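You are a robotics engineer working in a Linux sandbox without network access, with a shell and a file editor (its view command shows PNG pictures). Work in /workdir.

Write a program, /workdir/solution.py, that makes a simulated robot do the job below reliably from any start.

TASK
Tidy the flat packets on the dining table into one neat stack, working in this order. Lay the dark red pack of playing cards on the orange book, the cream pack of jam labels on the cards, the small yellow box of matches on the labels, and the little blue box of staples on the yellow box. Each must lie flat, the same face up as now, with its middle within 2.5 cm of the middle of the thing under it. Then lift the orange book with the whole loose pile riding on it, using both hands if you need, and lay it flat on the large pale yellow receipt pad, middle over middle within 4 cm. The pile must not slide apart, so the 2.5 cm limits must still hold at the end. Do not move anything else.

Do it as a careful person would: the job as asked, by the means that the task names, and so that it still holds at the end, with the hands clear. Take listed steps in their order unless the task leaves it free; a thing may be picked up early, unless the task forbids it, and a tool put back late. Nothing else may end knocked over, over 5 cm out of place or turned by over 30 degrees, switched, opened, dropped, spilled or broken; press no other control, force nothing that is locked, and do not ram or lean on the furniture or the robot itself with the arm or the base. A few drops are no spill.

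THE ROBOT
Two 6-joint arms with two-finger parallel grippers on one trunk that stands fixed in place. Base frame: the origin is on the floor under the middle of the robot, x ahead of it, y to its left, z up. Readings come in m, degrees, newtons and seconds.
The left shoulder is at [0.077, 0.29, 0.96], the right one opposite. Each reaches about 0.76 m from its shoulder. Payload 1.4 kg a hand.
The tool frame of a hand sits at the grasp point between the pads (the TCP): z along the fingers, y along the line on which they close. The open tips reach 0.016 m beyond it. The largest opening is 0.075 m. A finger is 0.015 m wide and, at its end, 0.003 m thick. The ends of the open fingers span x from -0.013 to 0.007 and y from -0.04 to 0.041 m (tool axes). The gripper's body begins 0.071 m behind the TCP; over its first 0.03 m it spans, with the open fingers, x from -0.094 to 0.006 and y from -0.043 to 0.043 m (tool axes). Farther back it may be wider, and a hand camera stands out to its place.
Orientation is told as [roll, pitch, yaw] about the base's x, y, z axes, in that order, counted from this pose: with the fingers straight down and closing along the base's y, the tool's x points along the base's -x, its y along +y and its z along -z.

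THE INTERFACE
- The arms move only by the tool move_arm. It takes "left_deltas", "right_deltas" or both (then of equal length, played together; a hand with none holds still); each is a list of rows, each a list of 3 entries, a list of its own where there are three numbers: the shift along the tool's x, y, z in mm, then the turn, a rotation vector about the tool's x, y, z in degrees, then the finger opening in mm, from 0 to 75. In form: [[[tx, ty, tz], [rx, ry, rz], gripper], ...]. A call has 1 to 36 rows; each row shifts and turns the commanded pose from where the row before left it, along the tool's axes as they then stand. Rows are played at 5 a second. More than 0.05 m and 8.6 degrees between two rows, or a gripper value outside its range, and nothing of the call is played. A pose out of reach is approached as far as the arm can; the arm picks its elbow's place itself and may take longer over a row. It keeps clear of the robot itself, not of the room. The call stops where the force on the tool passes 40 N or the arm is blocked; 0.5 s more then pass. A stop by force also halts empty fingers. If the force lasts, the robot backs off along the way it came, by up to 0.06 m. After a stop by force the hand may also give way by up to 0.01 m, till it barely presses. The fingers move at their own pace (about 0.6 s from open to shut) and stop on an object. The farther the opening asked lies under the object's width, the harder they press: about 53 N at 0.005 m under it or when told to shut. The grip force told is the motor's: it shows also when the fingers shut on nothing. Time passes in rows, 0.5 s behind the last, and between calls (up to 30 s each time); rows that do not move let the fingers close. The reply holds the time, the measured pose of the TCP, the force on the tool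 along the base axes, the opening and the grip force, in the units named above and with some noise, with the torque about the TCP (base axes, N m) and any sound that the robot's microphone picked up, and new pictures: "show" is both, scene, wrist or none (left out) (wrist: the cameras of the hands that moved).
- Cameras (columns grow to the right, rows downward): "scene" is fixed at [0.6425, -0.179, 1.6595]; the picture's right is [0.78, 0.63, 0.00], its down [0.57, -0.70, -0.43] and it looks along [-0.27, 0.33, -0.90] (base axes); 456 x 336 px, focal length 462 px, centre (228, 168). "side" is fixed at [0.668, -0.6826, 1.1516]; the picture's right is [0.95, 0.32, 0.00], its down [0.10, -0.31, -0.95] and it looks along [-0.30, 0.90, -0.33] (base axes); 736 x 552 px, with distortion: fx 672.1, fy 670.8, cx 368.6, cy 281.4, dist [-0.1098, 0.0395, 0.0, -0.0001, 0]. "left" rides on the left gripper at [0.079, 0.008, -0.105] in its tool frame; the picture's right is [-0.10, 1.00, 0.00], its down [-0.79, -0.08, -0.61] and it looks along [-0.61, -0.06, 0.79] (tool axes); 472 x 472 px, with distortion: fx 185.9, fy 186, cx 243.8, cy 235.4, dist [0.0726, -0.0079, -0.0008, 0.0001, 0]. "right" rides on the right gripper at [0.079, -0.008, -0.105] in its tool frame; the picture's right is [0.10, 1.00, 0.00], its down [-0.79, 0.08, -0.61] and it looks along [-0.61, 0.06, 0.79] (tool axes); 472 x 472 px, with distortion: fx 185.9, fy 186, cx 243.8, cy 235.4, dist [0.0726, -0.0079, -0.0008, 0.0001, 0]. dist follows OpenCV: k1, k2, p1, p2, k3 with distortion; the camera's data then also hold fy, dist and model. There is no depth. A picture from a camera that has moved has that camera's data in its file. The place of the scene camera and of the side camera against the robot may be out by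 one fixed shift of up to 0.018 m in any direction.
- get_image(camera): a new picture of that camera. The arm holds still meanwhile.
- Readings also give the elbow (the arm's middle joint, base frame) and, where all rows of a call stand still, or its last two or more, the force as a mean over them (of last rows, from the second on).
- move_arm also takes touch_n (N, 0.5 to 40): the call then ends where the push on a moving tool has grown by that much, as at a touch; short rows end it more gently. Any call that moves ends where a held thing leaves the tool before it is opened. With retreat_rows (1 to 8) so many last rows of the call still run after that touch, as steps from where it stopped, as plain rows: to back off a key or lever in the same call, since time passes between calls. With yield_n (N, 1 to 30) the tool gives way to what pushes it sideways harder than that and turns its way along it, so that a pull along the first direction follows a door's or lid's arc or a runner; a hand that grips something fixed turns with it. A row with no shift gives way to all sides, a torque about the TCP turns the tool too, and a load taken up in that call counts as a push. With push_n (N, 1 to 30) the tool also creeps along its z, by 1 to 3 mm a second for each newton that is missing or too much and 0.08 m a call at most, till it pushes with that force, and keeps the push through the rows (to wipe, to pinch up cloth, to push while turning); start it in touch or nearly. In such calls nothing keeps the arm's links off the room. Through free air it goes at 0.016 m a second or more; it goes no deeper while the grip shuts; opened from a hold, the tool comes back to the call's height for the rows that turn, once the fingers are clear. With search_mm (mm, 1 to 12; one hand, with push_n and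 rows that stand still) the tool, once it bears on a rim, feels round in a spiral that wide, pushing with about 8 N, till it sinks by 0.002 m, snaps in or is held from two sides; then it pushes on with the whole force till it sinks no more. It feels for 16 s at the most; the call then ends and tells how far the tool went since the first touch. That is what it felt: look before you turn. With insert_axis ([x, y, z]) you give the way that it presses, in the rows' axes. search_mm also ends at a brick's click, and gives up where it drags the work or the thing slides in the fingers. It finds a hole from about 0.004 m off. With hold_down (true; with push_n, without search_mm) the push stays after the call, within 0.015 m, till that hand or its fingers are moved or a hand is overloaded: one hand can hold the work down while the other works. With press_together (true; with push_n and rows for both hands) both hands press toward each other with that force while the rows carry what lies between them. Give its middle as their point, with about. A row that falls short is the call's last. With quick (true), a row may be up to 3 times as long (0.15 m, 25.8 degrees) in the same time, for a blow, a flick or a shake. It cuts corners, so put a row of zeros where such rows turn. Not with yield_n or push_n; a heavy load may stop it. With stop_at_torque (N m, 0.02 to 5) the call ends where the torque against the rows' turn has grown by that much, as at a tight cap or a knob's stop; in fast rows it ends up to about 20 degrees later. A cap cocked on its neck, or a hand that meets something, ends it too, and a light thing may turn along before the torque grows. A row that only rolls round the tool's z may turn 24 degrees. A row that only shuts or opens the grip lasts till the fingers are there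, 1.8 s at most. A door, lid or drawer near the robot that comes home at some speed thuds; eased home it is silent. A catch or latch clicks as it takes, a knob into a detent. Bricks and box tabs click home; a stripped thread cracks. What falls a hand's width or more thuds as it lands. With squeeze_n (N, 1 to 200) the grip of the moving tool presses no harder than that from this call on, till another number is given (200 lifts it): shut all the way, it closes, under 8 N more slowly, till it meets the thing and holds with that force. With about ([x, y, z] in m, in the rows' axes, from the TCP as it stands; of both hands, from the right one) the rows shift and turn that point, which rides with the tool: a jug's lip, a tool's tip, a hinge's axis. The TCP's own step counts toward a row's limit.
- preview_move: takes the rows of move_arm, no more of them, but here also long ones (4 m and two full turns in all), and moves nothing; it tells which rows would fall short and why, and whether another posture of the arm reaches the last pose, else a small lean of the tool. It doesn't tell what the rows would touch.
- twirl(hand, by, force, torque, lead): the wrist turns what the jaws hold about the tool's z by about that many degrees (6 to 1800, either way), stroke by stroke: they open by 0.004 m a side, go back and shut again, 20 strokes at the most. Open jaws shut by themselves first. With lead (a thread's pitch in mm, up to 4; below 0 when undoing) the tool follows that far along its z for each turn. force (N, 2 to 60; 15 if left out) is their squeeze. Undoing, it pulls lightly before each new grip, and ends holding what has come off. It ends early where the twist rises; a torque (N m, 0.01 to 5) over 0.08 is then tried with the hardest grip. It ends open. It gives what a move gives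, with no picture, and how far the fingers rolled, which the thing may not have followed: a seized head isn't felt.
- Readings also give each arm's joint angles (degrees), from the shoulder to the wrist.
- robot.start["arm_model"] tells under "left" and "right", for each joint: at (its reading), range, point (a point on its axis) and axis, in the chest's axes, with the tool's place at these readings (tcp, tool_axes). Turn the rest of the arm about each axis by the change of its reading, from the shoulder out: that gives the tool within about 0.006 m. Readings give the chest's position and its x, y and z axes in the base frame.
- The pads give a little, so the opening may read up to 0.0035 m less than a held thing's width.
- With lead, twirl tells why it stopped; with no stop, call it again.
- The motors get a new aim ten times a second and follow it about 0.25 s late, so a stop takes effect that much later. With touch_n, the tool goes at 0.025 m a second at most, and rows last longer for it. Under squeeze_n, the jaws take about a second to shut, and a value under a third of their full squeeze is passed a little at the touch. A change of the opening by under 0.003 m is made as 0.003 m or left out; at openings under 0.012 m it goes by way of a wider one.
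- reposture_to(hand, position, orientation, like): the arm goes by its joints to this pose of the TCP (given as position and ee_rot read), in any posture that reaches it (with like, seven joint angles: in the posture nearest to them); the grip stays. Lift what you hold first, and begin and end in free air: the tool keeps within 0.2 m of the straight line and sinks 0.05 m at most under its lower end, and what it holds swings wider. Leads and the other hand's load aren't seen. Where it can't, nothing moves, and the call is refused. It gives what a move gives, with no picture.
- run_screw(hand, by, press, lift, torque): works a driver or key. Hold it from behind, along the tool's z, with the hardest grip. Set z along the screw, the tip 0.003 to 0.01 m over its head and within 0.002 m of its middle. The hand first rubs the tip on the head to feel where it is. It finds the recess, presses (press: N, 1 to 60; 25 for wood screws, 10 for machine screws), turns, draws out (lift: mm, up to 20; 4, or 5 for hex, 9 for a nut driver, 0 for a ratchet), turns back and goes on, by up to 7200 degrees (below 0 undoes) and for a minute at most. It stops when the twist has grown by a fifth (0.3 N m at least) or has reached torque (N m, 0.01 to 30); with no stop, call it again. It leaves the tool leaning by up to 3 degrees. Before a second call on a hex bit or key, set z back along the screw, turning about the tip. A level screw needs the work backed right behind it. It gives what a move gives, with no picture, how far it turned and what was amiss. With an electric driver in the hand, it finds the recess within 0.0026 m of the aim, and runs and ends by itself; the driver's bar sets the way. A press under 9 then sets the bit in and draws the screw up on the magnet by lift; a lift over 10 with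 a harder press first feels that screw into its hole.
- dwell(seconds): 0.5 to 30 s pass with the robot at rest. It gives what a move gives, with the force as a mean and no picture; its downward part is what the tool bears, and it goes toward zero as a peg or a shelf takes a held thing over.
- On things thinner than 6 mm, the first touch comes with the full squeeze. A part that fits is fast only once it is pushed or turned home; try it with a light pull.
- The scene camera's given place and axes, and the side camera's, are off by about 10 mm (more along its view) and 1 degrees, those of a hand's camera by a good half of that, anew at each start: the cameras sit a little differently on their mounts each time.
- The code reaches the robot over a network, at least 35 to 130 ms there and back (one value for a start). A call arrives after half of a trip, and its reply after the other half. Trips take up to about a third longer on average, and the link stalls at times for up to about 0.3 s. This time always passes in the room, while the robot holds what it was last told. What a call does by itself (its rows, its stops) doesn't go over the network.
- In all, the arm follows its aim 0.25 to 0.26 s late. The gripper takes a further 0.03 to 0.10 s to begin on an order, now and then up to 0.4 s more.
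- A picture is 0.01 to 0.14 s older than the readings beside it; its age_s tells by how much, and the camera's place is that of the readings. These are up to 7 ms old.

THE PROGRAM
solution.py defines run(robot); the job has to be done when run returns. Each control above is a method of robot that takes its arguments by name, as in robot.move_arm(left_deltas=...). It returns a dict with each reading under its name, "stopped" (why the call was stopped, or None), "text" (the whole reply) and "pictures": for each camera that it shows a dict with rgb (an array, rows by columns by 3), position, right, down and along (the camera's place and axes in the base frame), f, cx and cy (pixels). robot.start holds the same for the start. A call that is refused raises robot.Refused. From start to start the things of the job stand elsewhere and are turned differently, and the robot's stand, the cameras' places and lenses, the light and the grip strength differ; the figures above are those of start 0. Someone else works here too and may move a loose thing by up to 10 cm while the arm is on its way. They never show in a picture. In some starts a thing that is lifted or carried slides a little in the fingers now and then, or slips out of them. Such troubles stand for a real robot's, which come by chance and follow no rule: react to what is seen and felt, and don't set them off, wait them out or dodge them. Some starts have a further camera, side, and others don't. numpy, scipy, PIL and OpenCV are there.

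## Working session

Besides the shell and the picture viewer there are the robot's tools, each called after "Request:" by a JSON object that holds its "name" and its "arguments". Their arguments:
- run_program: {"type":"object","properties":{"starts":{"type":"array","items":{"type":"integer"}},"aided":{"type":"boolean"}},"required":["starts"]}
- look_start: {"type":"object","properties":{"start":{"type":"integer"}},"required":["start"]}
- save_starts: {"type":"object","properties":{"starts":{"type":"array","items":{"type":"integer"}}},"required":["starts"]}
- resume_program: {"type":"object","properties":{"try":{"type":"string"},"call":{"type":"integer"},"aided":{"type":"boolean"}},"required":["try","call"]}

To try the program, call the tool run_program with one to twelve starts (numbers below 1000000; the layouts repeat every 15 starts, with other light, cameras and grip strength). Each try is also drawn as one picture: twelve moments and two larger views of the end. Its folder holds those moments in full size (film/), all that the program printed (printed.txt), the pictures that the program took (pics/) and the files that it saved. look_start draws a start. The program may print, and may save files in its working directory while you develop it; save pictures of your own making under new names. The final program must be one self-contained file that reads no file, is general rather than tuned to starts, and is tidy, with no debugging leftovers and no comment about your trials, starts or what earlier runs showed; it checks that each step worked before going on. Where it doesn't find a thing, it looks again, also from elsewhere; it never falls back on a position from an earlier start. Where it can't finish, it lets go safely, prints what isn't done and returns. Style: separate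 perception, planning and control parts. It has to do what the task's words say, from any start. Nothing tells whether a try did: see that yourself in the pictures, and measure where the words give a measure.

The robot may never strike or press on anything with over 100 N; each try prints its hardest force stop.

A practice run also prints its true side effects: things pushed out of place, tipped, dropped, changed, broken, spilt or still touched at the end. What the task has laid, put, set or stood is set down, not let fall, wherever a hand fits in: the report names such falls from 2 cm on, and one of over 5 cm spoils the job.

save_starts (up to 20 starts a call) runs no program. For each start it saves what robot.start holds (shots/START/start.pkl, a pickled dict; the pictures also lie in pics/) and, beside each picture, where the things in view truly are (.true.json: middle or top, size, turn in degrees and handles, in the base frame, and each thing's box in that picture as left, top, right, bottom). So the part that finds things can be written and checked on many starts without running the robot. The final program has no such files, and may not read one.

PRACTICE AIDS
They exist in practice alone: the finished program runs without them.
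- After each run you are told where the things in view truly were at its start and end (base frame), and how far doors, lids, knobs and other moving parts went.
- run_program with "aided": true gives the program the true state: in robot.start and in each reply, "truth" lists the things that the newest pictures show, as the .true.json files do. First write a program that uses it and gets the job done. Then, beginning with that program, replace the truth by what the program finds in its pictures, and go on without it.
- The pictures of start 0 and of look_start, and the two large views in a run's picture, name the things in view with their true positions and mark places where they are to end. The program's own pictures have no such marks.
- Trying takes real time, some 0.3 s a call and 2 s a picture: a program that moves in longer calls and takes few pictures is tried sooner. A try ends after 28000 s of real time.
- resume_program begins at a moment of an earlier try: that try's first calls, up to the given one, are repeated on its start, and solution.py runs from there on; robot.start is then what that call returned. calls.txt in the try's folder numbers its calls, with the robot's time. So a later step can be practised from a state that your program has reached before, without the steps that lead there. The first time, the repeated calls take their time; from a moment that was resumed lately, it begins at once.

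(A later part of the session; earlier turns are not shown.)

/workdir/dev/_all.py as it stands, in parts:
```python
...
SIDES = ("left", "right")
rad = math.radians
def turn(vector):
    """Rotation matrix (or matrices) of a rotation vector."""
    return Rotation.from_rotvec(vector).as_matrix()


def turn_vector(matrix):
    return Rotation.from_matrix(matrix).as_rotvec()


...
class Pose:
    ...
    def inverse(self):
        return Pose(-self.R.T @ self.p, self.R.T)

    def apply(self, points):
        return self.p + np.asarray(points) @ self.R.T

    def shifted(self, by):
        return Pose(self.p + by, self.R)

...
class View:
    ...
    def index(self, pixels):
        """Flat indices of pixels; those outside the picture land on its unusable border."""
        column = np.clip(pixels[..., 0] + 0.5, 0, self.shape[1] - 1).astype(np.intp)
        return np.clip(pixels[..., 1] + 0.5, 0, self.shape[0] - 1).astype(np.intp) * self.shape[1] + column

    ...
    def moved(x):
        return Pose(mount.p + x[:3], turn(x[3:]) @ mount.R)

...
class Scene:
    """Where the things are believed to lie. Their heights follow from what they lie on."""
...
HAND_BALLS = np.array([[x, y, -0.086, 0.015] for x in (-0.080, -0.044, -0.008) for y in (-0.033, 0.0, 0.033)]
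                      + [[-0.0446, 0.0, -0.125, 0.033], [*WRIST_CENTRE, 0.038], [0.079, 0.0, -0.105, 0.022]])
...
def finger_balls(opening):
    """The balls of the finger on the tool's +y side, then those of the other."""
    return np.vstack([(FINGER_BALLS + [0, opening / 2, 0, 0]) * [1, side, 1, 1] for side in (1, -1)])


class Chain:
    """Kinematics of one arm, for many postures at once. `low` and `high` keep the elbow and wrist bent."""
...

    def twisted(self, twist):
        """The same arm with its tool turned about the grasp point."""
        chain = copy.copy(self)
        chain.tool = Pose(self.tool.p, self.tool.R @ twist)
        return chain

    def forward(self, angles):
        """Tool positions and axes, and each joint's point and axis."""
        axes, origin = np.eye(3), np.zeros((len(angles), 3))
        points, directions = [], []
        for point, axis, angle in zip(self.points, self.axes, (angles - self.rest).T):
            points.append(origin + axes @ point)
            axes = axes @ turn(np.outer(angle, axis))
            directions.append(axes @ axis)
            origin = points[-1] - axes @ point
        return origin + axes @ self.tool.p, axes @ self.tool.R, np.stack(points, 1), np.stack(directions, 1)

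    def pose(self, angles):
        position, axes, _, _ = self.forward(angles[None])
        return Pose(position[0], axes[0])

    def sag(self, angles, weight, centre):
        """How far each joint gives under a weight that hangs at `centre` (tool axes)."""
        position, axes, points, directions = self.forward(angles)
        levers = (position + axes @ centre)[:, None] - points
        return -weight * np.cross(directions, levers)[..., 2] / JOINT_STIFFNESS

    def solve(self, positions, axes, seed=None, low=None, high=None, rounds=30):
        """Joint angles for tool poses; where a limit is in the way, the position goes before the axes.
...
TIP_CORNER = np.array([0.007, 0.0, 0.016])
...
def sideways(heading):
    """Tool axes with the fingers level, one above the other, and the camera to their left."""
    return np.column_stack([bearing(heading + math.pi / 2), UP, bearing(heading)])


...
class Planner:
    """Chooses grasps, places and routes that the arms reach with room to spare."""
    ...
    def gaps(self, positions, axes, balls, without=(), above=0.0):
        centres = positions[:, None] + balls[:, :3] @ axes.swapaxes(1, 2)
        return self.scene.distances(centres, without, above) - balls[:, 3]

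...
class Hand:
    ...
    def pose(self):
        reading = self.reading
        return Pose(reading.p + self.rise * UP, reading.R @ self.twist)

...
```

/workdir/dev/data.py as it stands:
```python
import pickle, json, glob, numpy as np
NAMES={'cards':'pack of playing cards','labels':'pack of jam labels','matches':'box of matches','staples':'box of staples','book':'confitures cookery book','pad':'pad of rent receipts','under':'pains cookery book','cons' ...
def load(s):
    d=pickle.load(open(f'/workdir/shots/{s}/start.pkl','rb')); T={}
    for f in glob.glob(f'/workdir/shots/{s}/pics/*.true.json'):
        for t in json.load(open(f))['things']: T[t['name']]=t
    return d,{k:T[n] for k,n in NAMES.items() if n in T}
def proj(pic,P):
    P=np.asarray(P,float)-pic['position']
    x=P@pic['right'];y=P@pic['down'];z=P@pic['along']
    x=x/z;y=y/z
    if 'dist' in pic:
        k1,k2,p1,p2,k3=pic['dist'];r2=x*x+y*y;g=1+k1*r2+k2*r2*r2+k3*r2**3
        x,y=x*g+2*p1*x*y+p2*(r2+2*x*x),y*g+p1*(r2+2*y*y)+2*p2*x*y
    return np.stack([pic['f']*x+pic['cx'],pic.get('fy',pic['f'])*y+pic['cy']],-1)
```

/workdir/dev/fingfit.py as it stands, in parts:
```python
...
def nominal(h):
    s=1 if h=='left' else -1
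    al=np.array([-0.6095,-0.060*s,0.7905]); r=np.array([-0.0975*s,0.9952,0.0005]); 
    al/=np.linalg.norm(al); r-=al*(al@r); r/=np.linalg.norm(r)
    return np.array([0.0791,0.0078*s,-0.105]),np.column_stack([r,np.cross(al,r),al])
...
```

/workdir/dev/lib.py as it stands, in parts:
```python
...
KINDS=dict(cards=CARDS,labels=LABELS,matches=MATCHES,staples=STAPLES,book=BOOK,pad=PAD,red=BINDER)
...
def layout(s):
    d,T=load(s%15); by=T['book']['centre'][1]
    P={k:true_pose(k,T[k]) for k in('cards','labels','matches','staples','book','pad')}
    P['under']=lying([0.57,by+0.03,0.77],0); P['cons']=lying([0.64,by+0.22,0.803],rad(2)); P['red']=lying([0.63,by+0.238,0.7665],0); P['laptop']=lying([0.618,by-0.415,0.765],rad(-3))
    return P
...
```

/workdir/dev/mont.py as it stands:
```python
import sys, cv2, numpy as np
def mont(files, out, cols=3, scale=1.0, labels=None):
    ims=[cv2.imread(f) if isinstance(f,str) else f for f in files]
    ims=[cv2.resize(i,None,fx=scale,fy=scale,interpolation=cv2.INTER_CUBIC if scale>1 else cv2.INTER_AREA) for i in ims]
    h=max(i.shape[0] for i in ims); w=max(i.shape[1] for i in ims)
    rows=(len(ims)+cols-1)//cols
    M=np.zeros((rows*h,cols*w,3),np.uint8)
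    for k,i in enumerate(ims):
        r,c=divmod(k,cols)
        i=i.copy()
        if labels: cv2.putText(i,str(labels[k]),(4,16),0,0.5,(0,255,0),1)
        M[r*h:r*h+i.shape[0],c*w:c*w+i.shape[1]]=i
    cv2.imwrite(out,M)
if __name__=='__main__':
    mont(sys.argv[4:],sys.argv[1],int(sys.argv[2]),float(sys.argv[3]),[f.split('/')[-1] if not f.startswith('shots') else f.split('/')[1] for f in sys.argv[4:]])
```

```bash
cd /workdir/dev; cat > ex_carry.py <<'E'
import numpy as np
from scipy.spatial.transform import Rotation
FD=np.diag([-1.,1,-1])
def run(robot):
    np.set_printoptions(precision=4,suppress=True,linewidth=200)
    o=robot.start
    print(sorted(o.keys()))
    def R(o): return Rotation.from_euler('xyz',o['right_ee_rot'],degrees=True).as_matrix()@FD
    def rep(tag,o):
        T={t['name']:t for t in o.get('truth') or []}; b=T.get('confitures cookery book'); s=T.get('box of staples')
        print(tag,o['time_s'],o['right_position'],o['right_ee_rot'],'F',o['right_ft_force'],'op',o['right_opening'],o['right_grip_force'],o['stopped'],(b['centre'],s and s['centre']) if b and o.get('pictures') else '')
    def go(v,n,show=None):
        nonlocal o
        # the command is turned some 10 degrees against the reading; close enough for this test
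        d=(R(o).T@np.array(v)*1000/n).tolist()
        o=robot.move_arm(right_deltas=[[d,[0,0,0],0]]*n,**({'show':show} if show else {})); rep(str(v),o)
    rep('start',o)
    for k in range(3):
        o=robot.dwell(seconds=4); rep('dwell',o)
    go([0,0,0.03],8,'scene')
    for k in range(5): go([0.005,0.03,0.012],8)
    go([0,0,0],1,'scene')
    for k in range(3): go([-0.005,-0.03,-0.008],8)
    for k in range(3): go([0.005,0.03,0.008],4)
    go([0,0,0],1,'scene')
E
cp ex_carry.py ../solution.py; sed -n 220,230p ../runs/008_start0/calls.txt | cut -c1-300
```

```text
220 322.8 s move_arm
221 323.6 s move_arm
222 324.4 s move_arm
223 326.1 s move_arm
224 327.4 s move_arm
225 329.1 s move_arm
226 330.4 s move_arm
227 331.2 s move_arm
228 332.2 s move_arm
229 333.3 s move_arm
230 334.5 s move_arm
```

Request:
{"name": "resume_program", "arguments": {"try": "008_start0", "call": 222, "aided": true}}

```text
start 0: the program ran to its end; ended at 362 s after 17 calls; force stops 0; side effects: pad of rent receipts was pushed out of place; cookery book confitures was dropped, not set down; confitures cookery book was let fall 6 cm into its place; picture: runs/009_start0/film.png
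truly, at the start (base frame, m): pack of playing cards middle [0.426, 0.174, 0.758], turned 180.0 degrees; confitures cookery book middle [0.57, -0.04, 0.808], turned 90.0 degrees; pack of jam labels middle [0.386, -0.152, 0.754], turned -128.0 degrees; box of matches middle [0.387, 0.074, 0.76], turned -95.0 degrees; box of staples middle [0.406, -0.01, 0.757], turned -61.0 degrees; pad of rent receipts middle [0.64, 0.18, 0.829], turned 180.0 degrees; pains cookery book middle [0.57, -0.01, 0.77], turned 90.0 degrees; conserves cookery book middle [0.64, 0.18, 0.803], turned 92.0 degrees; red display book cover middle [0.63, 0.206, 0.782], turned to -0.0 degrees (shut 0.0, open 170.0); red display book middle [0.63, 0.198, 0.765], turned -90.0 degrees; black lead middle [0.578, -0.328, 0.752]
truly, at the end (base frame, m): pack of playing cards middle [0.663, 0.07, 0.834], turned 91.0 degrees; confitures cookery book middle [0.59, 0.0, 0.808], turned -127.0 degrees; pack of jam labels middle [0.685, 0.14, 0.838], turned -173.0 degrees; box of matches middle [0.702, 0.205, 0.845], turned -174.0 degrees; box of staples middle [0.802, 0.366, 0.757], turned -31.0 degrees; pad of rent receipts middle [0.65, 0.235, 0.829], turned -167.0 degrees; pains cookery book middle [0.57, -0.01, 0.77], turned -133.0 degrees; conserves cookery book middle [0.64, 0.182, 0.803], turned -121.0 degrees; red display book cover middle [0.63, 0.207, 0.782], turned to -0.0 degrees (shut 0.0, open 170.0); red display book middle [0.63, 0.199, 0.765], turned -90.0 degrees; torch button middle [0.649, 0.41, 0.77], slid to -0.0 (shut 0.0, open 0.002); black lead middle [0.578, -0.328, 0.752]
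truly, parts that move: red display book cover turns from 0 (shut) to 170 (open) degrees: -0 at the start, -0 to -0 on the way, -0 at the end; laptop lid turns from 0 (shut) to 130 (open) degrees: -0 at the start, -0 to -0 on the way, -0 at the end; torch button slides from 0 (shut) to 2 (open) mm: -0 at the start, -0 to -0 on the way, -0 at the end; torch crank turns from 0 (shut) to 360 (open) degrees: 0 at the start, 0 to 0 on the way, 0 at the end
oint angles', 'left_mean force', 'left_moment', 'left_opening', 'left_position', 'pictures', 'right_ee_rot', 'right_elbow', 'right_ft_force', 'right_grip_force', 'right_joint angles', 'right_mean force', 'right_moment', 'right_opening', 'right_position', 'stopped', 'text', 'time_s', 'truth']
start 324.4 [0.5209, -0.1097, 0.8912] [92.6, 3.6, -11.8] F [-2.3, -0.1, -7.1] op 0.0359 53.5 None ([0.575, -0.041, 0.886], [0.573, -0.049, 0.956])
dwell 328.9 [0.521, -0.1098, 0.8911] [92.6, 3.6, -11.8] F [-2.7, 0.0, -7.1] op 0.0359 53.0 None 
dwell 333.5 [0.5211, -0.1099, 0.8909] [92.6, 3.6, -11.8] F [-2.2, 0.3, -7.1] op 0.0359 52.8 None 
dwell 338.1 [0.5211, -0.1099, 0.8908] [92.6, 3.6, -11.8] F [-3.7, 0.4, -6.4] op 0.0359 52.6 None 
[0, 0, 0.03] 340.2 [0.5174, -0.1101, 0.9077] [92.4, 4.6, -12.0] F [5.0, -0.9, -14.0] op 0.0359 53.0 None ([0.572, -0.041, 0.901], [0.571, -0.05, 0.97])
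[0.005, 0.03, 0.012] 342.4 [0.5238, -0.0835, 0.9133] [91.4, 6.3, -13.8] F [1.8, 0.4, -12.5] op 0.0359 52.7 None 
[0.005, 0.03, 0.012] 344.5 [0.5274, -0.0542, 0.9162] [89.9, 7.7, -14.8] F [-0.9, -0.3, -13.0] op 0.0359 53.2 None 
[0.005, 0.03, 0.012] 345.9 [0.5322, -0.0346, 0.9895] [95.6, -5.9, -14.3] F [1.8, -0.1, -1.1] op 0.0 40.7 stopped in row 5 (right hand): the held thing left the tool; the commanded pose is now the measured one 
[0.005, 0.03, 0.012] 348.1 [0.5359, -0.007, 0.9993] [95.4, -5.5, -14.1] F [-6.7, -2.1, 0.7] op 0.0 40.8 None 
[0.005, 0.03, 0.012] 350.3 [0.5402, 0.0225, 1.0166] [95.8, -6.0, -14.2] F [-4.6, -0.7, 0.6] op 0.0 40.4 None 
[0, 0, 0] 351.0 [0.5402, 0.0226, 1.0166] [95.8, -6.0, -14.2] F [-3.4, -0.8, 0.8] op 0.0 40.6 None ([0.59, 0.0, 0.808], [0.802, 0.366, 0.757])
[-0.005, -0.03, -0.008] 353.2 [0.5384, -0.0021, 1.0021] [95.3, -5.7, -14.4] F [4.4, 1.1, -1.2] op 0.0 41.2 None 
[-0.005, -0.03, -0.008] 355.4 [0.5335, -0.0319, 0.9907] [95.2, -5.4, -14.4] F [4.7, 1.5, -2.1] op 0.0 41.2 None 
[-0.005, -0.03, -0.008] 357.5 [0.5271, -0.0631, 0.9827] [95.3, -5.4, -14.4] F [4.5, 0.8, -1.1] op 0.0 40.8 None 
[0.005, 0.03, 0.008] 358.9 [0.5289, -0.0373, 0.9875] [95.2, -4.8, -14.1] F [-4.9, -1.8, -0.8] op 0.0 41.0 None 
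[0.005, 0.03, 0.008] 360.2 [0.5342, -0.0081, 1.0008] [95.4, -5.4, -14.2] F [-4.6, -1.9, -0.2] op 0.0 41.0 None 
[0.005, 0.03, 0.008] 361.6 [0.5398, 0.0218, 1.0187] [95.9, -6.3, -14.2] F [-3.2, -1.9, 0.2] op 0.0 41.0 None 
[0, 0, 0] 362.4 [0.5398, 0.0218, 1.0187] [95.9, -6.3, -14.2] F [-4.5, -2.1, 1.1] op 0.0 40.6 None ([0.59, 0.0, 0.808], [0.802, 0.366, 0.757])
```

```bash
cd /workdir/dev; cat > k1.py <<'E'
from lib import *
rec=pickle.load(open('../runs/008_start0/rec.pkl','rb')); st=rec[0][2]
for s in SIDES:
    ch=Chain(st,s); print(s,np.degrees(ch.limits)); print(ch.points); print(ch.axes)
ch=Chain(st,'right')
for q in ([3.3,68.2,99.6,-69.2,19.5,84.3],[14.9,61.5,90.3,-63.9,30.6,93.4]):
    p,R,pts,d=ch.forward(np.radians([q])); print(p,pts[0],d[0],sep='\n')
E
OMP_NUM_THREADS=1 python3 k1.py
```

```text
left [[-148.  -88.    2.  -88.    2. -118.]
 [ 173.  118.  175.   88.  178.  118.]]
[[0.06  0.3   0.919]
 [0.078 0.29  0.96 ]
 [0.128 0.262 1.218]
 [0.347 0.139 1.207]
 [0.382 0.12  1.133]
 [0.347 0.139 1.098]]
[[ 0.     0.    -1.   ]
 [ 0.489  0.872  0.   ]
 [ 0.489  0.872  0.   ]
 [ 0.489  0.872  0.   ]
 [ 0.872 -0.489 -0.002]
 [ 0.005  0.004  1.   ]]
right [[-148.  -88.    2.  -88.    2. -118.]
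 [ 173.  118.  175.   88.  178.  118.]]
[[ 0.06  -0.3    0.919]
 [ 0.077 -0.29   0.96 ]
 [ 0.127 -0.263  1.218]
 [ 0.347 -0.139  1.208]
 [ 0.382 -0.12   1.134]
 [ 0.347 -0.139  1.098]]
[[ 0.     0.     1.   ]
 [-0.489  0.872  0.   ]
 [-0.489  0.872  0.   ]
 [-0.489  0.872  0.   ]
 [-0.872 -0.489 -0.005]
 [ 0.002  0.007 -1.   ]]
[[ 0.511 -0.103  0.814]]
[[ 0.06  -0.3    0.919]
 [ 0.08  -0.299  0.96 ]
 [ 0.325 -0.285  1.058]
 [ 0.435 -0.279  0.831]
 [ 0.514 -0.274  0.859]
 [ 0.518 -0.241  0.818]]
[[ 0.     0.     1.   ]
 [-0.057  0.998  0.   ]
 [-0.057  0.998  0.   ]
 [-0.057  0.998  0.   ]
 [-0.149 -0.009 -0.989]
 [ 0.276  0.96  -0.05 ]]
[[ 0.541 -0.001  0.905]]
[[ 0.06  -0.3    0.919]
 [ 0.079 -0.295  0.96 ]
 [ 0.303 -0.235  1.086]
 [ 0.466 -0.192  0.898]
 [ 0.537 -0.174  0.941]
 [ 0.547 -0.139  0.902]]
[[ 0.     0.     1.   ]
 [-0.257  0.966 -0.   ]
 [-0.257  0.966 -0.   ]
 [-0.257  0.966 -0.   ]
 [ 0.035  0.009 -0.999]
 [ 0.271  0.962  0.019]]
```

```bash
cd /workdir/dev; cat > k2.py <<'E'
from lib import *
rec=pickle.load(open('../runs/008_start0/rec.pkl','rb')); st=rec[0][2]
C={s:Chain(st,s) for s in SIDES}
seen=set()
for L in range(15):
    P=layout(L); by=P['book'].p[1]
    if round(by,2) in seen: continue
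    seen.add(round(by,2))
    sc=Scene(); sc.poses={KINDS[k]:p for k,p in P.items() if k in('pad','red','cons','under','laptop')}
    pl=Planner(sc,C)
    print('by',by)
    for flip,hs in((1,range(-55,-90,-8)),(-1,range(-70,-115,-10))):
        for h in hs:
            A=sideways(rad(h))
            if flip==1: A=A@turn([0,0,math.pi])   # camera on the near side
            bite=np.array([-0.061 if flip==1 else -0.04,0.046,0])
            tool=Pose(bite-A@TIP_CORNER,A)
            cs=np.array([[0.57,by,0.885],[0.57,by+0.11,0.885],[0.62,by+0.22,0.885],[0.62,by+0.22,0.853]])
            ch=C['left']; pos=cs+tool.p; ax=np.tile(A,(4,1,1))
            q,m,a=ch.solve(pos,ax,np.radians([0,70,95,-75,160,-90*flip]),ch.low-rad(30),ch.high+rad(30),rounds=60)
            cmd=q-ch.sag(q,6.0,tool.inverse().apply([0,0.05,0]))
            g=np.minimum(pl.gaps(pos,ax,finger_balls(0.036)).min(1),9); gb=pl.gaps(pos,ax,HAND_BALLS).min(1)
            print(' flip',flip,'h',h,'miss',m.max().round(3),'J3',np.degrees(cmd[:,2]).round(),'J4',np.degrees(cmd[:,3]).round(),'J5',np.degrees(cmd[:,4]).round(),'J6',np.degrees(cmd[:,5]).round(),'fing',(g*1000).round(),'body',(gb*1000).round())
E
OMP_NUM_THREADS=1 python3 k2.py
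```

```text
by -0.04
 flip 1 h -55 miss 0.076 J3 [  8. -13.   4.  -9.] J4 [-117. -117. -117. -107.] J5 [-16. -12.  -4.  -6.] J6 [-147. -147. -147. -147.] fing [18. 18. 29.  2.] body [16. 15. 54. 22.]
 flip 1 h -63 miss 0.058 J3 [-13. -13.   9.  27.] J4 [-117. -117. -117. -117.] J5 [-16.  -8.  -1.  -4.] J6 [-138. -147. -133.  -99.] fing [18. 18. 24.  2.] body [14. 14. 55. 23.]
 flip 1 h -71 miss 0.039 J3 [ 33. -13.  26.   7.] J4 [-117. -117. -118. -116.] J5 [-13.  -4.   4.   5.] J6 [-147. -147. -147. -147.] fing [18. 18. 19.  3.] body [14. 14. 53. 24.]
 flip 1 h -79 miss 0.041 J3 [21. -9. -2. -4.] J4 [-117. -117. -111. -109.] J5 [-7.  1.  6.  6.] J6 [-133. -147. -147. -147.] fing [11. 11. 15. -1.] body [ 8.  8. 48. 25.]
 flip 1 h -87 miss 0.044 J3 [  5. -13.  -4.  -3.] J4 [-116. -117. -109. -110.] J5 [-3. -9.  8.  8.] J6 [-107. -147. -147. -147.] fing [ 6.  6. 13. -7.] body [ 2.  2. 43. 25.]
 flip -1 h -70 miss 0.045 J3 [121. 128. 112. -13.] J4 [ -93.  -96.  -84. -119.] J5 [41. 25.  9.  6.] J6 [-93. -93. -93.  31.] fing [45. 34. 26. -3.] body [38. 38. 53. 22.]
 flip -1 h -80 miss 0.054 J3 [115. 121. -13. -13.] J4 [ -88.  -90. -119. -120.] J5 [28. 12. 13. 12.] J6 [-93. -93.  16.   9.] fing [34. 27. 26.  2.] body [29. 28. 52. 22.]
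 flip -1 h -90 miss 0.246 J3 [108. -13. -13. -13.] J4 [ -82. -119. -119. -120.] J5 [15. 13.  7. 28.] J6 [-93.  31.  37.  -5.] fing [26. 20. 20.  2.] body [19. 17. 46. 24.]
 flip -1 h -100 miss 0.243 J3 [-13. -13. -13. -13.] J4 [-119. -120. -119. -120.] J5 [ 6. 29.  8.  6.] J6 [14. -4. 35. 25.] fing [23. 18. 15.  2.] body [14. 14. 42. 25.]
 flip -1 h -110 miss 0.063 J3 [25. 41. 30. 31.] J4 [114. 117. 109. 109.] J5 [ 3. 12. 25. 25.] J6 [106. 119.  93.  94.] fing [24. 18. 12. -5.] body [14. 14. 40. 22.]
by -0.09
 flip 1 h -55 miss 0.092 J3 [ 30. -13.   3.  11.] J4 [-117. -117. -117. -117.] J5 [-16. -16. -13. -15.] J6 [-147. -147. -147. -147.] fing [18. 18. 29.  2.] body [16. 15. 54. 22.]
 flip 1 h -63 miss 0.065 J3 [ 27. -13.  13.  10.] J4 [-117. -117. -117. -117.] J5 [-16. -16.  -5.  -4.] J6 [-147. -147. -122. -137.] fing [18. 18. 24.  2.] body [14. 14. 55. 23.]
 flip 1 h -71 miss 0.057 J3 [33.  0. 21. 29.] J4 [-117. -117. -117. -118.] J5 [-16.  -8.  -1.   1.] J6 [-147. -147. -114. -138.] fing [18. 18. 19.  3.] body [14. 14. 53. 24.]
 flip 1 h -79 miss 0.05 J3 [29.  3.  3.  0.] J4 [-117. -117. -113. -111.] J5 [-16.  -5.   5.   5.] J6 [-147. -147. -147. -147.] fing [11. 11. 15. -1.] body [ 8.  8. 48. 25.]
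 flip 1 h -87 miss 0.056 J3 [24. 21. -8. -8.] J4 [-117. -117. -107. -107.] J5 [-5.  1.  6.  5.] J6 [ -95. -134. -147. -147.] fing [ 6.  6. 13. -7.] body [ 2.  2. 43. 25.]
 flip -1 h -70 miss 0.052 J3 [115. 126. 114. -14.] J4 [ -89.  -96.  -86. -115.] J5 [48. 33. 16. 54.] J6 [-93. -93. -93. -55.] fing [45. 34. 26. -3.] body [38. 38. 53. 22.]
 flip -1 h -80 miss 0.044 J3 [110. 119. -13. -13.] J4 [ -85.  -90. -119. -120.] J5 [34. 19.  7.  7.] J6 [-93. -93.  20.  12.] fing [34. 27. 26.  2.] body [29. 28. 52. 22.]
 flip -1 h -90 miss 0.054 J3 [103. -13. -13. -13.] J4 [ -79. -119. -120. -120.] J5 [21.  6. 14. 26.] J6 [-93.  25.  10. -14.] fing [26. 20. 20.  2.] body [19. 17. 46. 24.]
 flip -1 h -100 miss 0.247 J3 [ -6. -13. -13. -13.] J4 [-120. -120. -119. -120.] J5 [ 4. 20.  7.  6.] J6 [ 3.  4. 34. 14.] fing [23. 18. 15.  2.] body [14. 14. 42. 25.]
 flip -1 h -110 miss 0.053 J3 [35. 34. 32. 33.] J4 [ 93. 117. 108. 108.] J5 [-5.  7. 19. 19.] J6 [144. 123.  96.  98.] fing [24. 18. 12. -5.] body [14. 14. 40. 22.]
by -0.14
 flip 1 h -55 miss 0.104 J3 [33. -3. 11. 32.] J4 [-117. -117. -117. -117.] J5 [-16. -16. -16. -14.] J6 [-144. -147. -147. -147.] fing [18. 18. 29.  2.] body [16. 15. 54. 22.]
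 flip 1 h -63 miss 0.107 J3 [ 33. -13.  26.  36.] J4 [-117. -117. -117. -117.] J5 [-16. -16. -10. -12.] J6 [-147. -140. -147. -147.] fing [18. 18. 24.  2.] body [14. 14. 55. 23.]
 flip 1 h -71 miss 0.074 J3 [ 8. -6. -9. 23.] J4 [-117. -117. -101. -117.] J5 [-16. -15.  -5.  -4.] J6 [-130. -140. -139.  -95.] fing [18. 18. 19.  3.] body [14. 14. 53. 24.]
 flip 1 h -79 miss 0.08 J3 [ 9.  3. -3.  4.] J4 [-117. -117. -107. -112.] J5 [-13.  -5.   3.   4.] J6 [-141. -141. -147. -147.] fing [11. 11. 15. -1.] body [ 8.  8. 48. 25.]
 flip 1 h -87 miss 0.061 J3 [20. 27. -4. -7.] J4 [-117. -117. -108. -107.] J5 [-10.  -4.   5.   5.] J6 [ -84. -102. -147. -147.] fing [ 6.  6. 13. -7.] body [ 2.  2. 43. 25.]
 flip -1 h -70 miss 0.0 J3 [108. 122. 114. 112.] J4 [-84. -93. -87. -91.] J5 [54. 40. 23. 23.] J6 [-93. -93. -93. -93.] fing [45. 34. 26. -3.] body [38. 38. 53. 22.]
 flip -1 h -80 miss 0.151 J3 [103. 116. -13. -13.] J4 [ -81.  -88. -120. -120.] J5 [40. 26.  5.  5.] J6 [-93. -93.  21.  10.] fing [34. 27. 26.  2.] body [29. 28. 52. 22.]
 flip -1 h -90 miss 0.03 J3 [ 96. 108. -13. -13.] J4 [ -76.  -82. -119. -120.] J5 [27. 14.  6.  6.] J6 [-93. -93.  15.  10.] fing [26. 20. 20.  2.] body [19. 17. 46. 24.]
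 flip -1 h -100 miss 0.072 J3 [ 87. -13. -13. -13.] J4 [ -69. -119. -120. -120.] J5 [14.  6.  7.  6.] J6 [-93.  14.  13.   6.] fing [23. 18. 15.  2.] body [14. 14. 42. 25.]
 flip -1 h -110 miss 0.036 J3 [ 7. 25. 34. 35.] J4 [108. 115. 107. 101.] J5 [-6.  4. 12.  8.] J6 [144. 101. 108. 135.] fing [24. 18. 12. -5.] body [14. 14. 40. 22.]
```

```bash
cd /workdir/dev; sed -i 's/\[0,70,95,-75,160,-90\*flip\]/[0,65,95,-75,30,90*flip]/; s/range(-55,-90,-8)/range(-47,-80,-6)/; s/range(-70,-115,-10)/range(-60,-85,-10)/; s/ch.low-rad(30),ch.high+rad(30)/ch.low-np.radians([0,0,0,30,5,0]),ch.high+np.radians([0,0,0,0,0,20])/' k2.py; OMP_NUM_THREADS=1 python3 k2.py
```

```text
by -0.04
 flip 1 h -47 miss 0.0 J3 [122. 127. 111. 109.] J4 [-93. -96. -83. -87.] J5 [62. 45. 30. 30.] J6 [90. 90. 90. 90.] fing [21. 20. 30.  2.] body [25. 23. 54. 22.]
 flip 1 h -53 miss 0.0 J3 [118. 123. 105. 103.] J4 [-90. -92. -79. -82.] J5 [54. 38. 24. 24.] J6 [90. 90. 90. 90.] fing [18. 18. 31.  2.] body [17. 16. 54. 22.]
 flip 1 h -59 miss 0.0 J3 [113. 118.  99.  97.] J4 [-86. -88. -74. -78.] J5 [47. 31. 17. 17.] J6 [90. 90. 90. 90.] fing [18. 18. 27.  2.] body [14. 14. 54. 23.]
 flip 1 h -65 miss 0.0 J3 [108. 112.  93.  90.] J4 [-82. -83. -70. -73.] J5 [39. 25. 11. 11.] J6 [90. 90. 90. 90.] fing [18. 18. 23.  2.] body [14. 14. 55. 23.]
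 flip 1 h -71 miss 0.0 J3 [103. 107.  86.  83.] J4 [-78. -79. -65. -68.] J5 [32. 18.  6.  6.] J6 [90. 90. 90. 90.] fing [18. 18. 19.  3.] body [14. 14. 53. 24.]
 flip 1 h -77 miss 0.0 J3 [ 97. 101.  82.  79.] J4 [-74. -75. -67. -70.] J5 [26. 12.  3.  3.] J6 [90. 90. 94. 94.] fing [13. 13. 16.  1.] body [11. 11. 49. 25.]
 flip -1 h -60 miss 0.0 J3 [125. 133. 120. 118.] J4 [ -96. -102.  -91.  -95.] J5 [56. 39. 21. 21.] J6 [-93. -93. -93. -93.] fing [51. 38. 25. -3.] body [40. 40. 49. 22.]
 flip -1 h -70 miss 0.0 J3 [121. 128. 112. 110.] J4 [-93. -96. -84. -88.] J5 [41. 25.  9.  9.] J6 [-93. -93. -93. -93.] fing [45. 34. 26. -3.] body [38. 38. 53. 22.]
 flip -1 h -80 miss 0.0 J3 [115. 121.  97.  94.] J4 [ -88.  -90. -122. -122.] J5 [28. 12.  7.  6.] J6 [-93. -93. -53. -56.] fing [34. 27. 26.  2.] body [29. 28. 52. 22.]
by -0.09
 flip 1 h -47 miss 0.0 J3 [116. 126. 113. 111.] J4 [-90. -96. -85. -89.] J5 [69. 53. 37. 37.] J6 [90. 90. 90. 90.] fing [21. 20. 30.  2.] body [25. 23. 54. 22.]
 flip 1 h -53 miss 0.0 J3 [113. 121. 108. 105.] J4 [-87. -92. -81. -85.] J5 [61. 46. 30. 30.] J6 [90. 90. 90. 90.] fing [18. 18. 31.  2.] body [17. 16. 54. 22.]
 flip 1 h -59 miss 0.0 J3 [109. 117. 102. 100.] J4 [-84. -88. -77. -80.] J5 [53. 38. 24. 24.] J6 [90. 90. 90. 90.] fing [18. 18. 27.  2.] body [14. 14. 54. 23.]
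 flip 1 h -65 miss 0.0 J3 [104. 112.  96.  93.] J4 [-80. -84. -72. -75.] J5 [46. 31. 17. 17.] J6 [90. 90. 90. 90.] fing [18. 18. 23.  2.] body [14. 14. 55. 23.]
 flip 1 h -71 miss 0.0 J3 [ 98. 106.  89.  87.] J4 [-76. -79. -68. -71.] J5 [38. 25. 11. 11.] J6 [90. 90. 90. 90.] fing [18. 18. 19.  3.] body [14. 14. 53. 24.]
 flip 1 h -77 miss 0.0 J3 [ 92. 100.  82.  79.] J4 [-71. -75. -63. -66.] J5 [32. 19.  6.  6.] J6 [90. 90. 90. 90.] fing [13. 13. 16.  1.] body [11. 11. 49. 25.]
 flip -1 h -60 miss 0.0 J3 [118. 130. 121. 119.] J4 [ -92. -100.  -92.  -97.] J5 [62. 47. 29. 29.] J6 [-93. -93. -93. -93.] fing [51. 38. 25. -3.] body [40. 40. 49. 22.]
 flip -1 h -70 miss 0.0 J3 [115. 126. 114. 112.] J4 [-89. -96. -86. -90.] J5 [48. 33. 16. 16.] J6 [-93. -93. -93. -93.] fing [45. 34. 26. -3.] body [38. 38. 53. 22.]
 flip -1 h -80 miss 0.0 J3 [110. 119. 106. 103.] J4 [-85. -90. -80. -83.] J5 [34. 19.  4.  4.] J6 [-93. -93. -93. -93.] fing [34. 27. 26.  2.] body [29. 28. 52. 22.]
by -0.14
 flip 1 h -47 miss 0.0 J3 [109. 122. 114. 111.] J4 [-86. -94. -86. -90.] J5 [75. 61. 44. 44.] J6 [90. 90. 90. 90.] fing [21. 20. 30.  2.] body [25. 23. 54. 22.]
 flip 1 h -53 miss 0.0 J3 [106. 119. 109. 106.] J4 [-83. -90. -82. -86.] J5 [67. 53. 37. 37.] J6 [90. 90. 90. 90.] fing [18. 18. 31.  2.] body [17. 16. 54. 22.]
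 flip 1 h -59 miss 0.0 J3 [102. 114. 103. 101.] J4 [-80. -87. -78. -82.] J5 [59. 45. 30. 30.] J6 [90. 90. 90. 90.] fing [18. 18. 27.  2.] body [14. 14. 54. 23.]
 flip 1 h -65 miss 0.0 J3 [ 97. 109.  97.  95.] J4 [-76. -83. -74. -77.] J5 [51. 38. 23. 23.] J6 [90. 90. 90. 90.] fing [18. 18. 23.  2.] body [14. 14. 55. 23.]
 flip 1 h -71 miss 0.0 J3 [ 92. 103.  91.  88.] J4 [-72. -78. -69. -72.] J5 [44. 31. 17. 17.] J6 [90. 90. 90. 90.] fing [18. 18. 19.  3.] body [14. 14. 53. 24.]
 flip 1 h -77 miss 0.0 J3 [86. 97. 83. 81.] J4 [-68. -74. -64. -67.] J5 [37. 25. 11. 11.] J6 [90. 90. 90. 90.] fing [13. 13. 16.  1.] body [11. 11. 49. 25.]
 flip -1 h -60 miss 0.0 J3 [110. 126. 121. 118.] J4 [-86. -97. -92. -97.] J5 [68. 54. 36. 36.] J6 [-93. -93. -93. -93.] fing [51. 38. 25. -3.] body [40. 40. 49. 22.]
 flip -1 h -70 miss 0.0 J3 [108. 122. 114. 112.] J4 [-84. -93. -87. -91.] J5 [54. 40. 23. 23.] J6 [-93. -93. -93. -93.] fing [45. 34. 26. -3.] body [38. 38. 53. 22.]
 flip -1 h -80 miss 0.0 J3 [103. 116. 106. 104.] J4 [-81. -88. -81. -84.] J5 [40. 26. 10. 10.] J6 [-93. -93. -93. -93.] fing [34. 27. 26.  2.] body [29. 28. 52. 22.]
```

```bash
cd /workdir/dev; mkdir -p old; cp -r src old/src_008; python3 - <<'E'
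import re
p='src/c_arm.py'; s=open(p).read()
old=s[s.index("    def twisted(self"):s.index("    def forward(self")]
s=s.replace(old,'''    def corrected(self, offsets, shift):
        """The same arm with its joints' zeros and its base moved."""
        chain = copy.copy(self)
        chain.rest, chain.points, chain.tool = self.rest - offsets, self.points + shift, self.tool.shifted(shift)
        return chain

''')
s=s.rstrip('\n')+'''


class Calibration:
    """An arm's true kinematics: joint offsets and a base shift, fitted to the tool poses that its camera saw."""

    DOUBTS = np.repeat([rad(2.5), 0.02], [6, 3])

    def __init__(self, nominal, angles):
        self.nominal = self.chain = nominal
        self.errors = np.zeros(9)
        self.positions, self.axes = [(angles, nominal.pose(angles).p)], []

    def learn(self, angles, position=None, axes=None):
        """Fit anew; what was seen last holds exactly near where it was seen, the rest only roughly."""
        for fixes, value in ((self.positions, position), (self.axes, axes)):
            if value is not None:
                fixes.append((angles, value))
        for _ in range(3):
            rows, values = [np.diag(1 / self.DOUBTS)], [-self.errors / self.DOUBTS]
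            for fixes, rough in ((self.positions, 0.004), (self.axes, rad(0.5))):
                if fixes:
                    postures, seen = map(np.array, zip(*fixes))
                    slopes, misses = self.compare(postures, seen)
                    sigmas = np.hypot(rough, 0.7 * np.linalg.norm(misses, axis=1))
                    sigmas[-1] = rough * np.clip(abs(postures[-1] - angles).max() / rad(40), 0.05, 1.0)
                    rows += list(slopes / sigmas[:, None, None])
                    values += list(misses / sigmas[:, None])
            self.errors = self.errors + np.linalg.lstsq(np.vstack(rows), np.concatenate(values), rcond=None)[0]
            self.chain = self.nominal.corrected(self.errors[:6], self.errors[6:])

    def compare(self, postures, seen):
        """How seen positions or axes change with the errors, and by how much the chain misses them."""
        position, axes, points, directions = self.chain.forward(postures)
        base = np.tile(np.eye(3), (len(postures), 1, 1))
        if seen.ndim == 2:
            return np.hstack([np.cross(directions, position[:, None] - points), base]).swapaxes(1, 2), seen - position
        return np.hstack([directions, 0 * base]).swapaxes(1, 2), turn_vector(seen @ axes.swapaxes(1, 2))
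'''
open(p,'w').write(s)
E
cat > ca1.py <<'E'
from lib import *
D=pickle.load(open('jo.pkl','rb')) if 0 else None
import _all
class U(pickle.Unpickler):
    def find_class(self,m,n): return getattr(_all,n) if m=='_all' else super().find_class(m,n)
D=U(open('jo.pkl','rb')).load()
for key,(rows,ch) in D.items():
    cal=Calibration(ch,ch.rest); print(key); last=None
    for i,q,w,e,F in rows[:34]:
        P=ch.pose(q); ax=turn(w)@P.R
        pre=np.degrees(turn_vector(ax@cal.chain.pose(q).R.T))
        cal.learn(q,axes=ax)
        if e is not None:
            # e was measured with the reading as position
            miss=P.p+e-cal.chain.pose(q).p
            print('  ',i,np.degrees(q).round(),'pre',pre.round(1),'e',(1000*e).round(),'miss',(1000*miss).round())
            if q[2]<200 and P.p[2]<0.96: cal.learn(q,position=P.p+e)
E
OMP_NUM_THREADS=1 python3 ca1.py
```

```text
('008_start0', 'left')
   5 [ 0. 16. 88. 73. 91.  2.] pre [-0.6 -2.3 -1.8] e [-3.  3.  7.] miss [-6.  2.  6.]
   7 [29. 30. 68. 79. 92. 31.] pre [ 0.7 -0.1  0.3] e [-3. -4.  0.] miss [-2. -4. -1.]
('008_start0', 'right')
   14 [38. 39. 52. 83. 92. 41.] pre [-1.4  0.2  3.4] e [-0. -3.  2.] miss [ 2. -5.  3.]
   16 [12. 22. 80. 73. 90. 15.] pre [0.2 0.2 0.2] e [-0. -1.  1.] miss [-1. -4.  2.]
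   18 [ 27.   1.  99.  48. 105.  26.] pre [-0.5 -0.2 -0.4] e [-2. -5.  0.] miss [-3. -6.  2.]
   22 [ 48.  71.  29.  53.  67. -33.] pre [-0.9 -0.2 -0.3] e [ 6. -8. -4.] miss [  8. -12.   1.]
   27 [ 49.  68.  45.  39.  67. -32.] pre [ 0.1 -0.1  0.1] e [ 7. -8. -5.] miss [ 1. -0. -1.]
   46 [ 30.  53.  47.  50. 104.  27.] pre [0.7 0.1 0.3] e [-7. -2. -1.] miss [-10.   6.   3.]
   48 [ 30.  52.  56.  41. 105.  29.] pre [0.2 0.  0.2] e [-5. -2. -3.] miss [ 2.  1. -1.]
   59 [ 30.  51.  47.  50. 105.  29.] pre [-0.2  0.1 -0.4] e [-3. -3. -2.] miss [ 2. -1.  1.]
   63 [ 19.  14. 127.  14.  73. -26.] pre [ 0.  -0.7 -0. ] e [ 1. -3. -0.] miss [ 3. -2.  1.]
   66 [ 19.  21. 132.   0.  73. -26.] pre [-0.  -0.1 -0.3] e [ 1. -5. -0.] miss [ 1. -2.  0.]
   79 [ 20.  14. 127.  13.  74. -25.] pre [ 0.  -0.   0.1] e [ 1. -6.  0.] miss [ 0. -1.  0.]
   82 [ 29.  63.  22.  68. 103.  29.] pre [0.2 0.5 0.4] e [-3. -5. -3.] miss [-2.  0. -0.]
   87 [ 29.  61.  39.  56. 103.  30.] pre [-0.  -0.3 -0.2] e [-3. -5. -2.] miss [-0.  0.  0.]
   97 [ 29.  63.  20.  68. 102.  30.] pre [ 0.  -0.   0.3] e [-5. -4. -2.] miss [-2.  0.  0.]
   102 [ 46.  40.  83.  33.  71. -32.] pre [-0.7 -0.1 -0.5] e [ 6. -6. -2.] miss [ 6. -3.  0.]
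   105 [ 45.  43.  89.  22.  70. -33.] pre [ 0.1 -0.1  0.2] e [ 5. -5. -1.] miss [-0.  1.  1.]
   118 [ 45.  40.  84.  31.  70. -33.] pre [-0.1  0.2  0. ] e [ 4. -6. -3.] miss [ 0. -1. -2.]
   121 [ 30.  57.  31.  63. 105.  30.] pre [0.7 0.2 0.5] e [-4. -1. -2.] miss [-2.  4.  0.]
   126 [ 29.  55.  46.  52. 103.  30.] pre [-0.2  0.1 -0.1] e [-4. -2. -3.] miss [-1.  1. -1.]
   139 [ 29.  57.  31.  64. 103.  30.] pre [ 0.3 -0.3 -0.1] e [-4. -2. -1.] miss [-1.  1.  2.]
   144 [ 43.  23. 119.  -2.  98.  15.] pre [-0.3 -0.3 -0.2] e [ 2. -6. -2.] miss [ 1. -2. -1.]
   146 [ 43.  30. 121. -11.  98.  14.] pre [-0.2 -0.2 -0. ] e [ 0. -6. -2.] miss [-1. -0. -0.]
   160 [ 20.  59.  24.  69.  58. -42.] pre [-0.1  0.5  0. ] e [ 1. -3. -1.] miss [ 0. -2.  2.]
   163 [ 20.  53.  50.  50.  58. -42.] pre [-0.1  0.1 -0.4] e [ 3. -0. -4.] miss [ 2.  2. -1.]
   176 [ 20.  52.  39.  60.  58. -42.] pre [0.1 0.1 0.1] e [ 3. -4. -2.] miss [ 1. -4.  1.]
('008_start3', 'left')
   5 [ 0. 19. 85. 76. 89. -5.] pre [-0.7 -3.9  4.4] e [-1.  1.  5.] miss [-9.  1.  4.]
   7 [30. 32. 65. 82. 90. 25.] pre [ 0.2  0.2 -0.1] e [-3. -9.  6.] miss [-16.  -5.   2.]
   23 [  1.  15. 119.  44.  73. -94.] pre [-0.5 -0.1  0.2] e [-2.  5.  7.] miss [-12.   3.   3.]
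   55 [  -6.   21.  116.   45.   49. -104.] pre [-0.4  0.2 -0. ] e [-2.  9.  7.] miss [-1.  3. -1.]
   79 [  4.   4. 145.  -9.  89.   1.] pre [ 0.3 -0.1  0.3] e [-4. -1. 12.] miss [-5. -3.  1.]
   92 [ 7. 34. 97. 53. 90.  2.] pre [-0.5 -0.2 -0.4] e [-0. -1. -0.] miss [-1. -1. -4.]
   105 [ 8. 33. 95. 55. 91.  2.] pre [ 0.4 -0.2 -0. ] e [-1. -2.  1.] miss [-0. -0.  1.]
   117 [ 8. 33. 95. 55. 91.  2.] pre [-0.   0.1 -0. ] e [-1. -2.  1.] miss [ 0. -0.  0.]
   129 [ 8. 33. 96. 55. 91.  2.] pre [0.3 0.2 0.2] e [-2.  4.  4.] miss [-1.  6.  3.]
('008_start3', 'right')
   14 [38. 38. 56. 80. 92. 38.] pre [-2.7  1.4  0.3] e [  2. -10.   1.] miss [  3. -10.   4.]
   16 [11. 21. 82. 71. 89. 12.] pre [ 0.2 -0.2  0.1] e [-2. -6.  3.] miss [ 1. -8.  4.]
   18 [ 27.  -0. 101.  46. 104.  23.] pre [0.  0.5 0. ] e [-1. -9. -2.] miss [ -0. -11.   3.]
```

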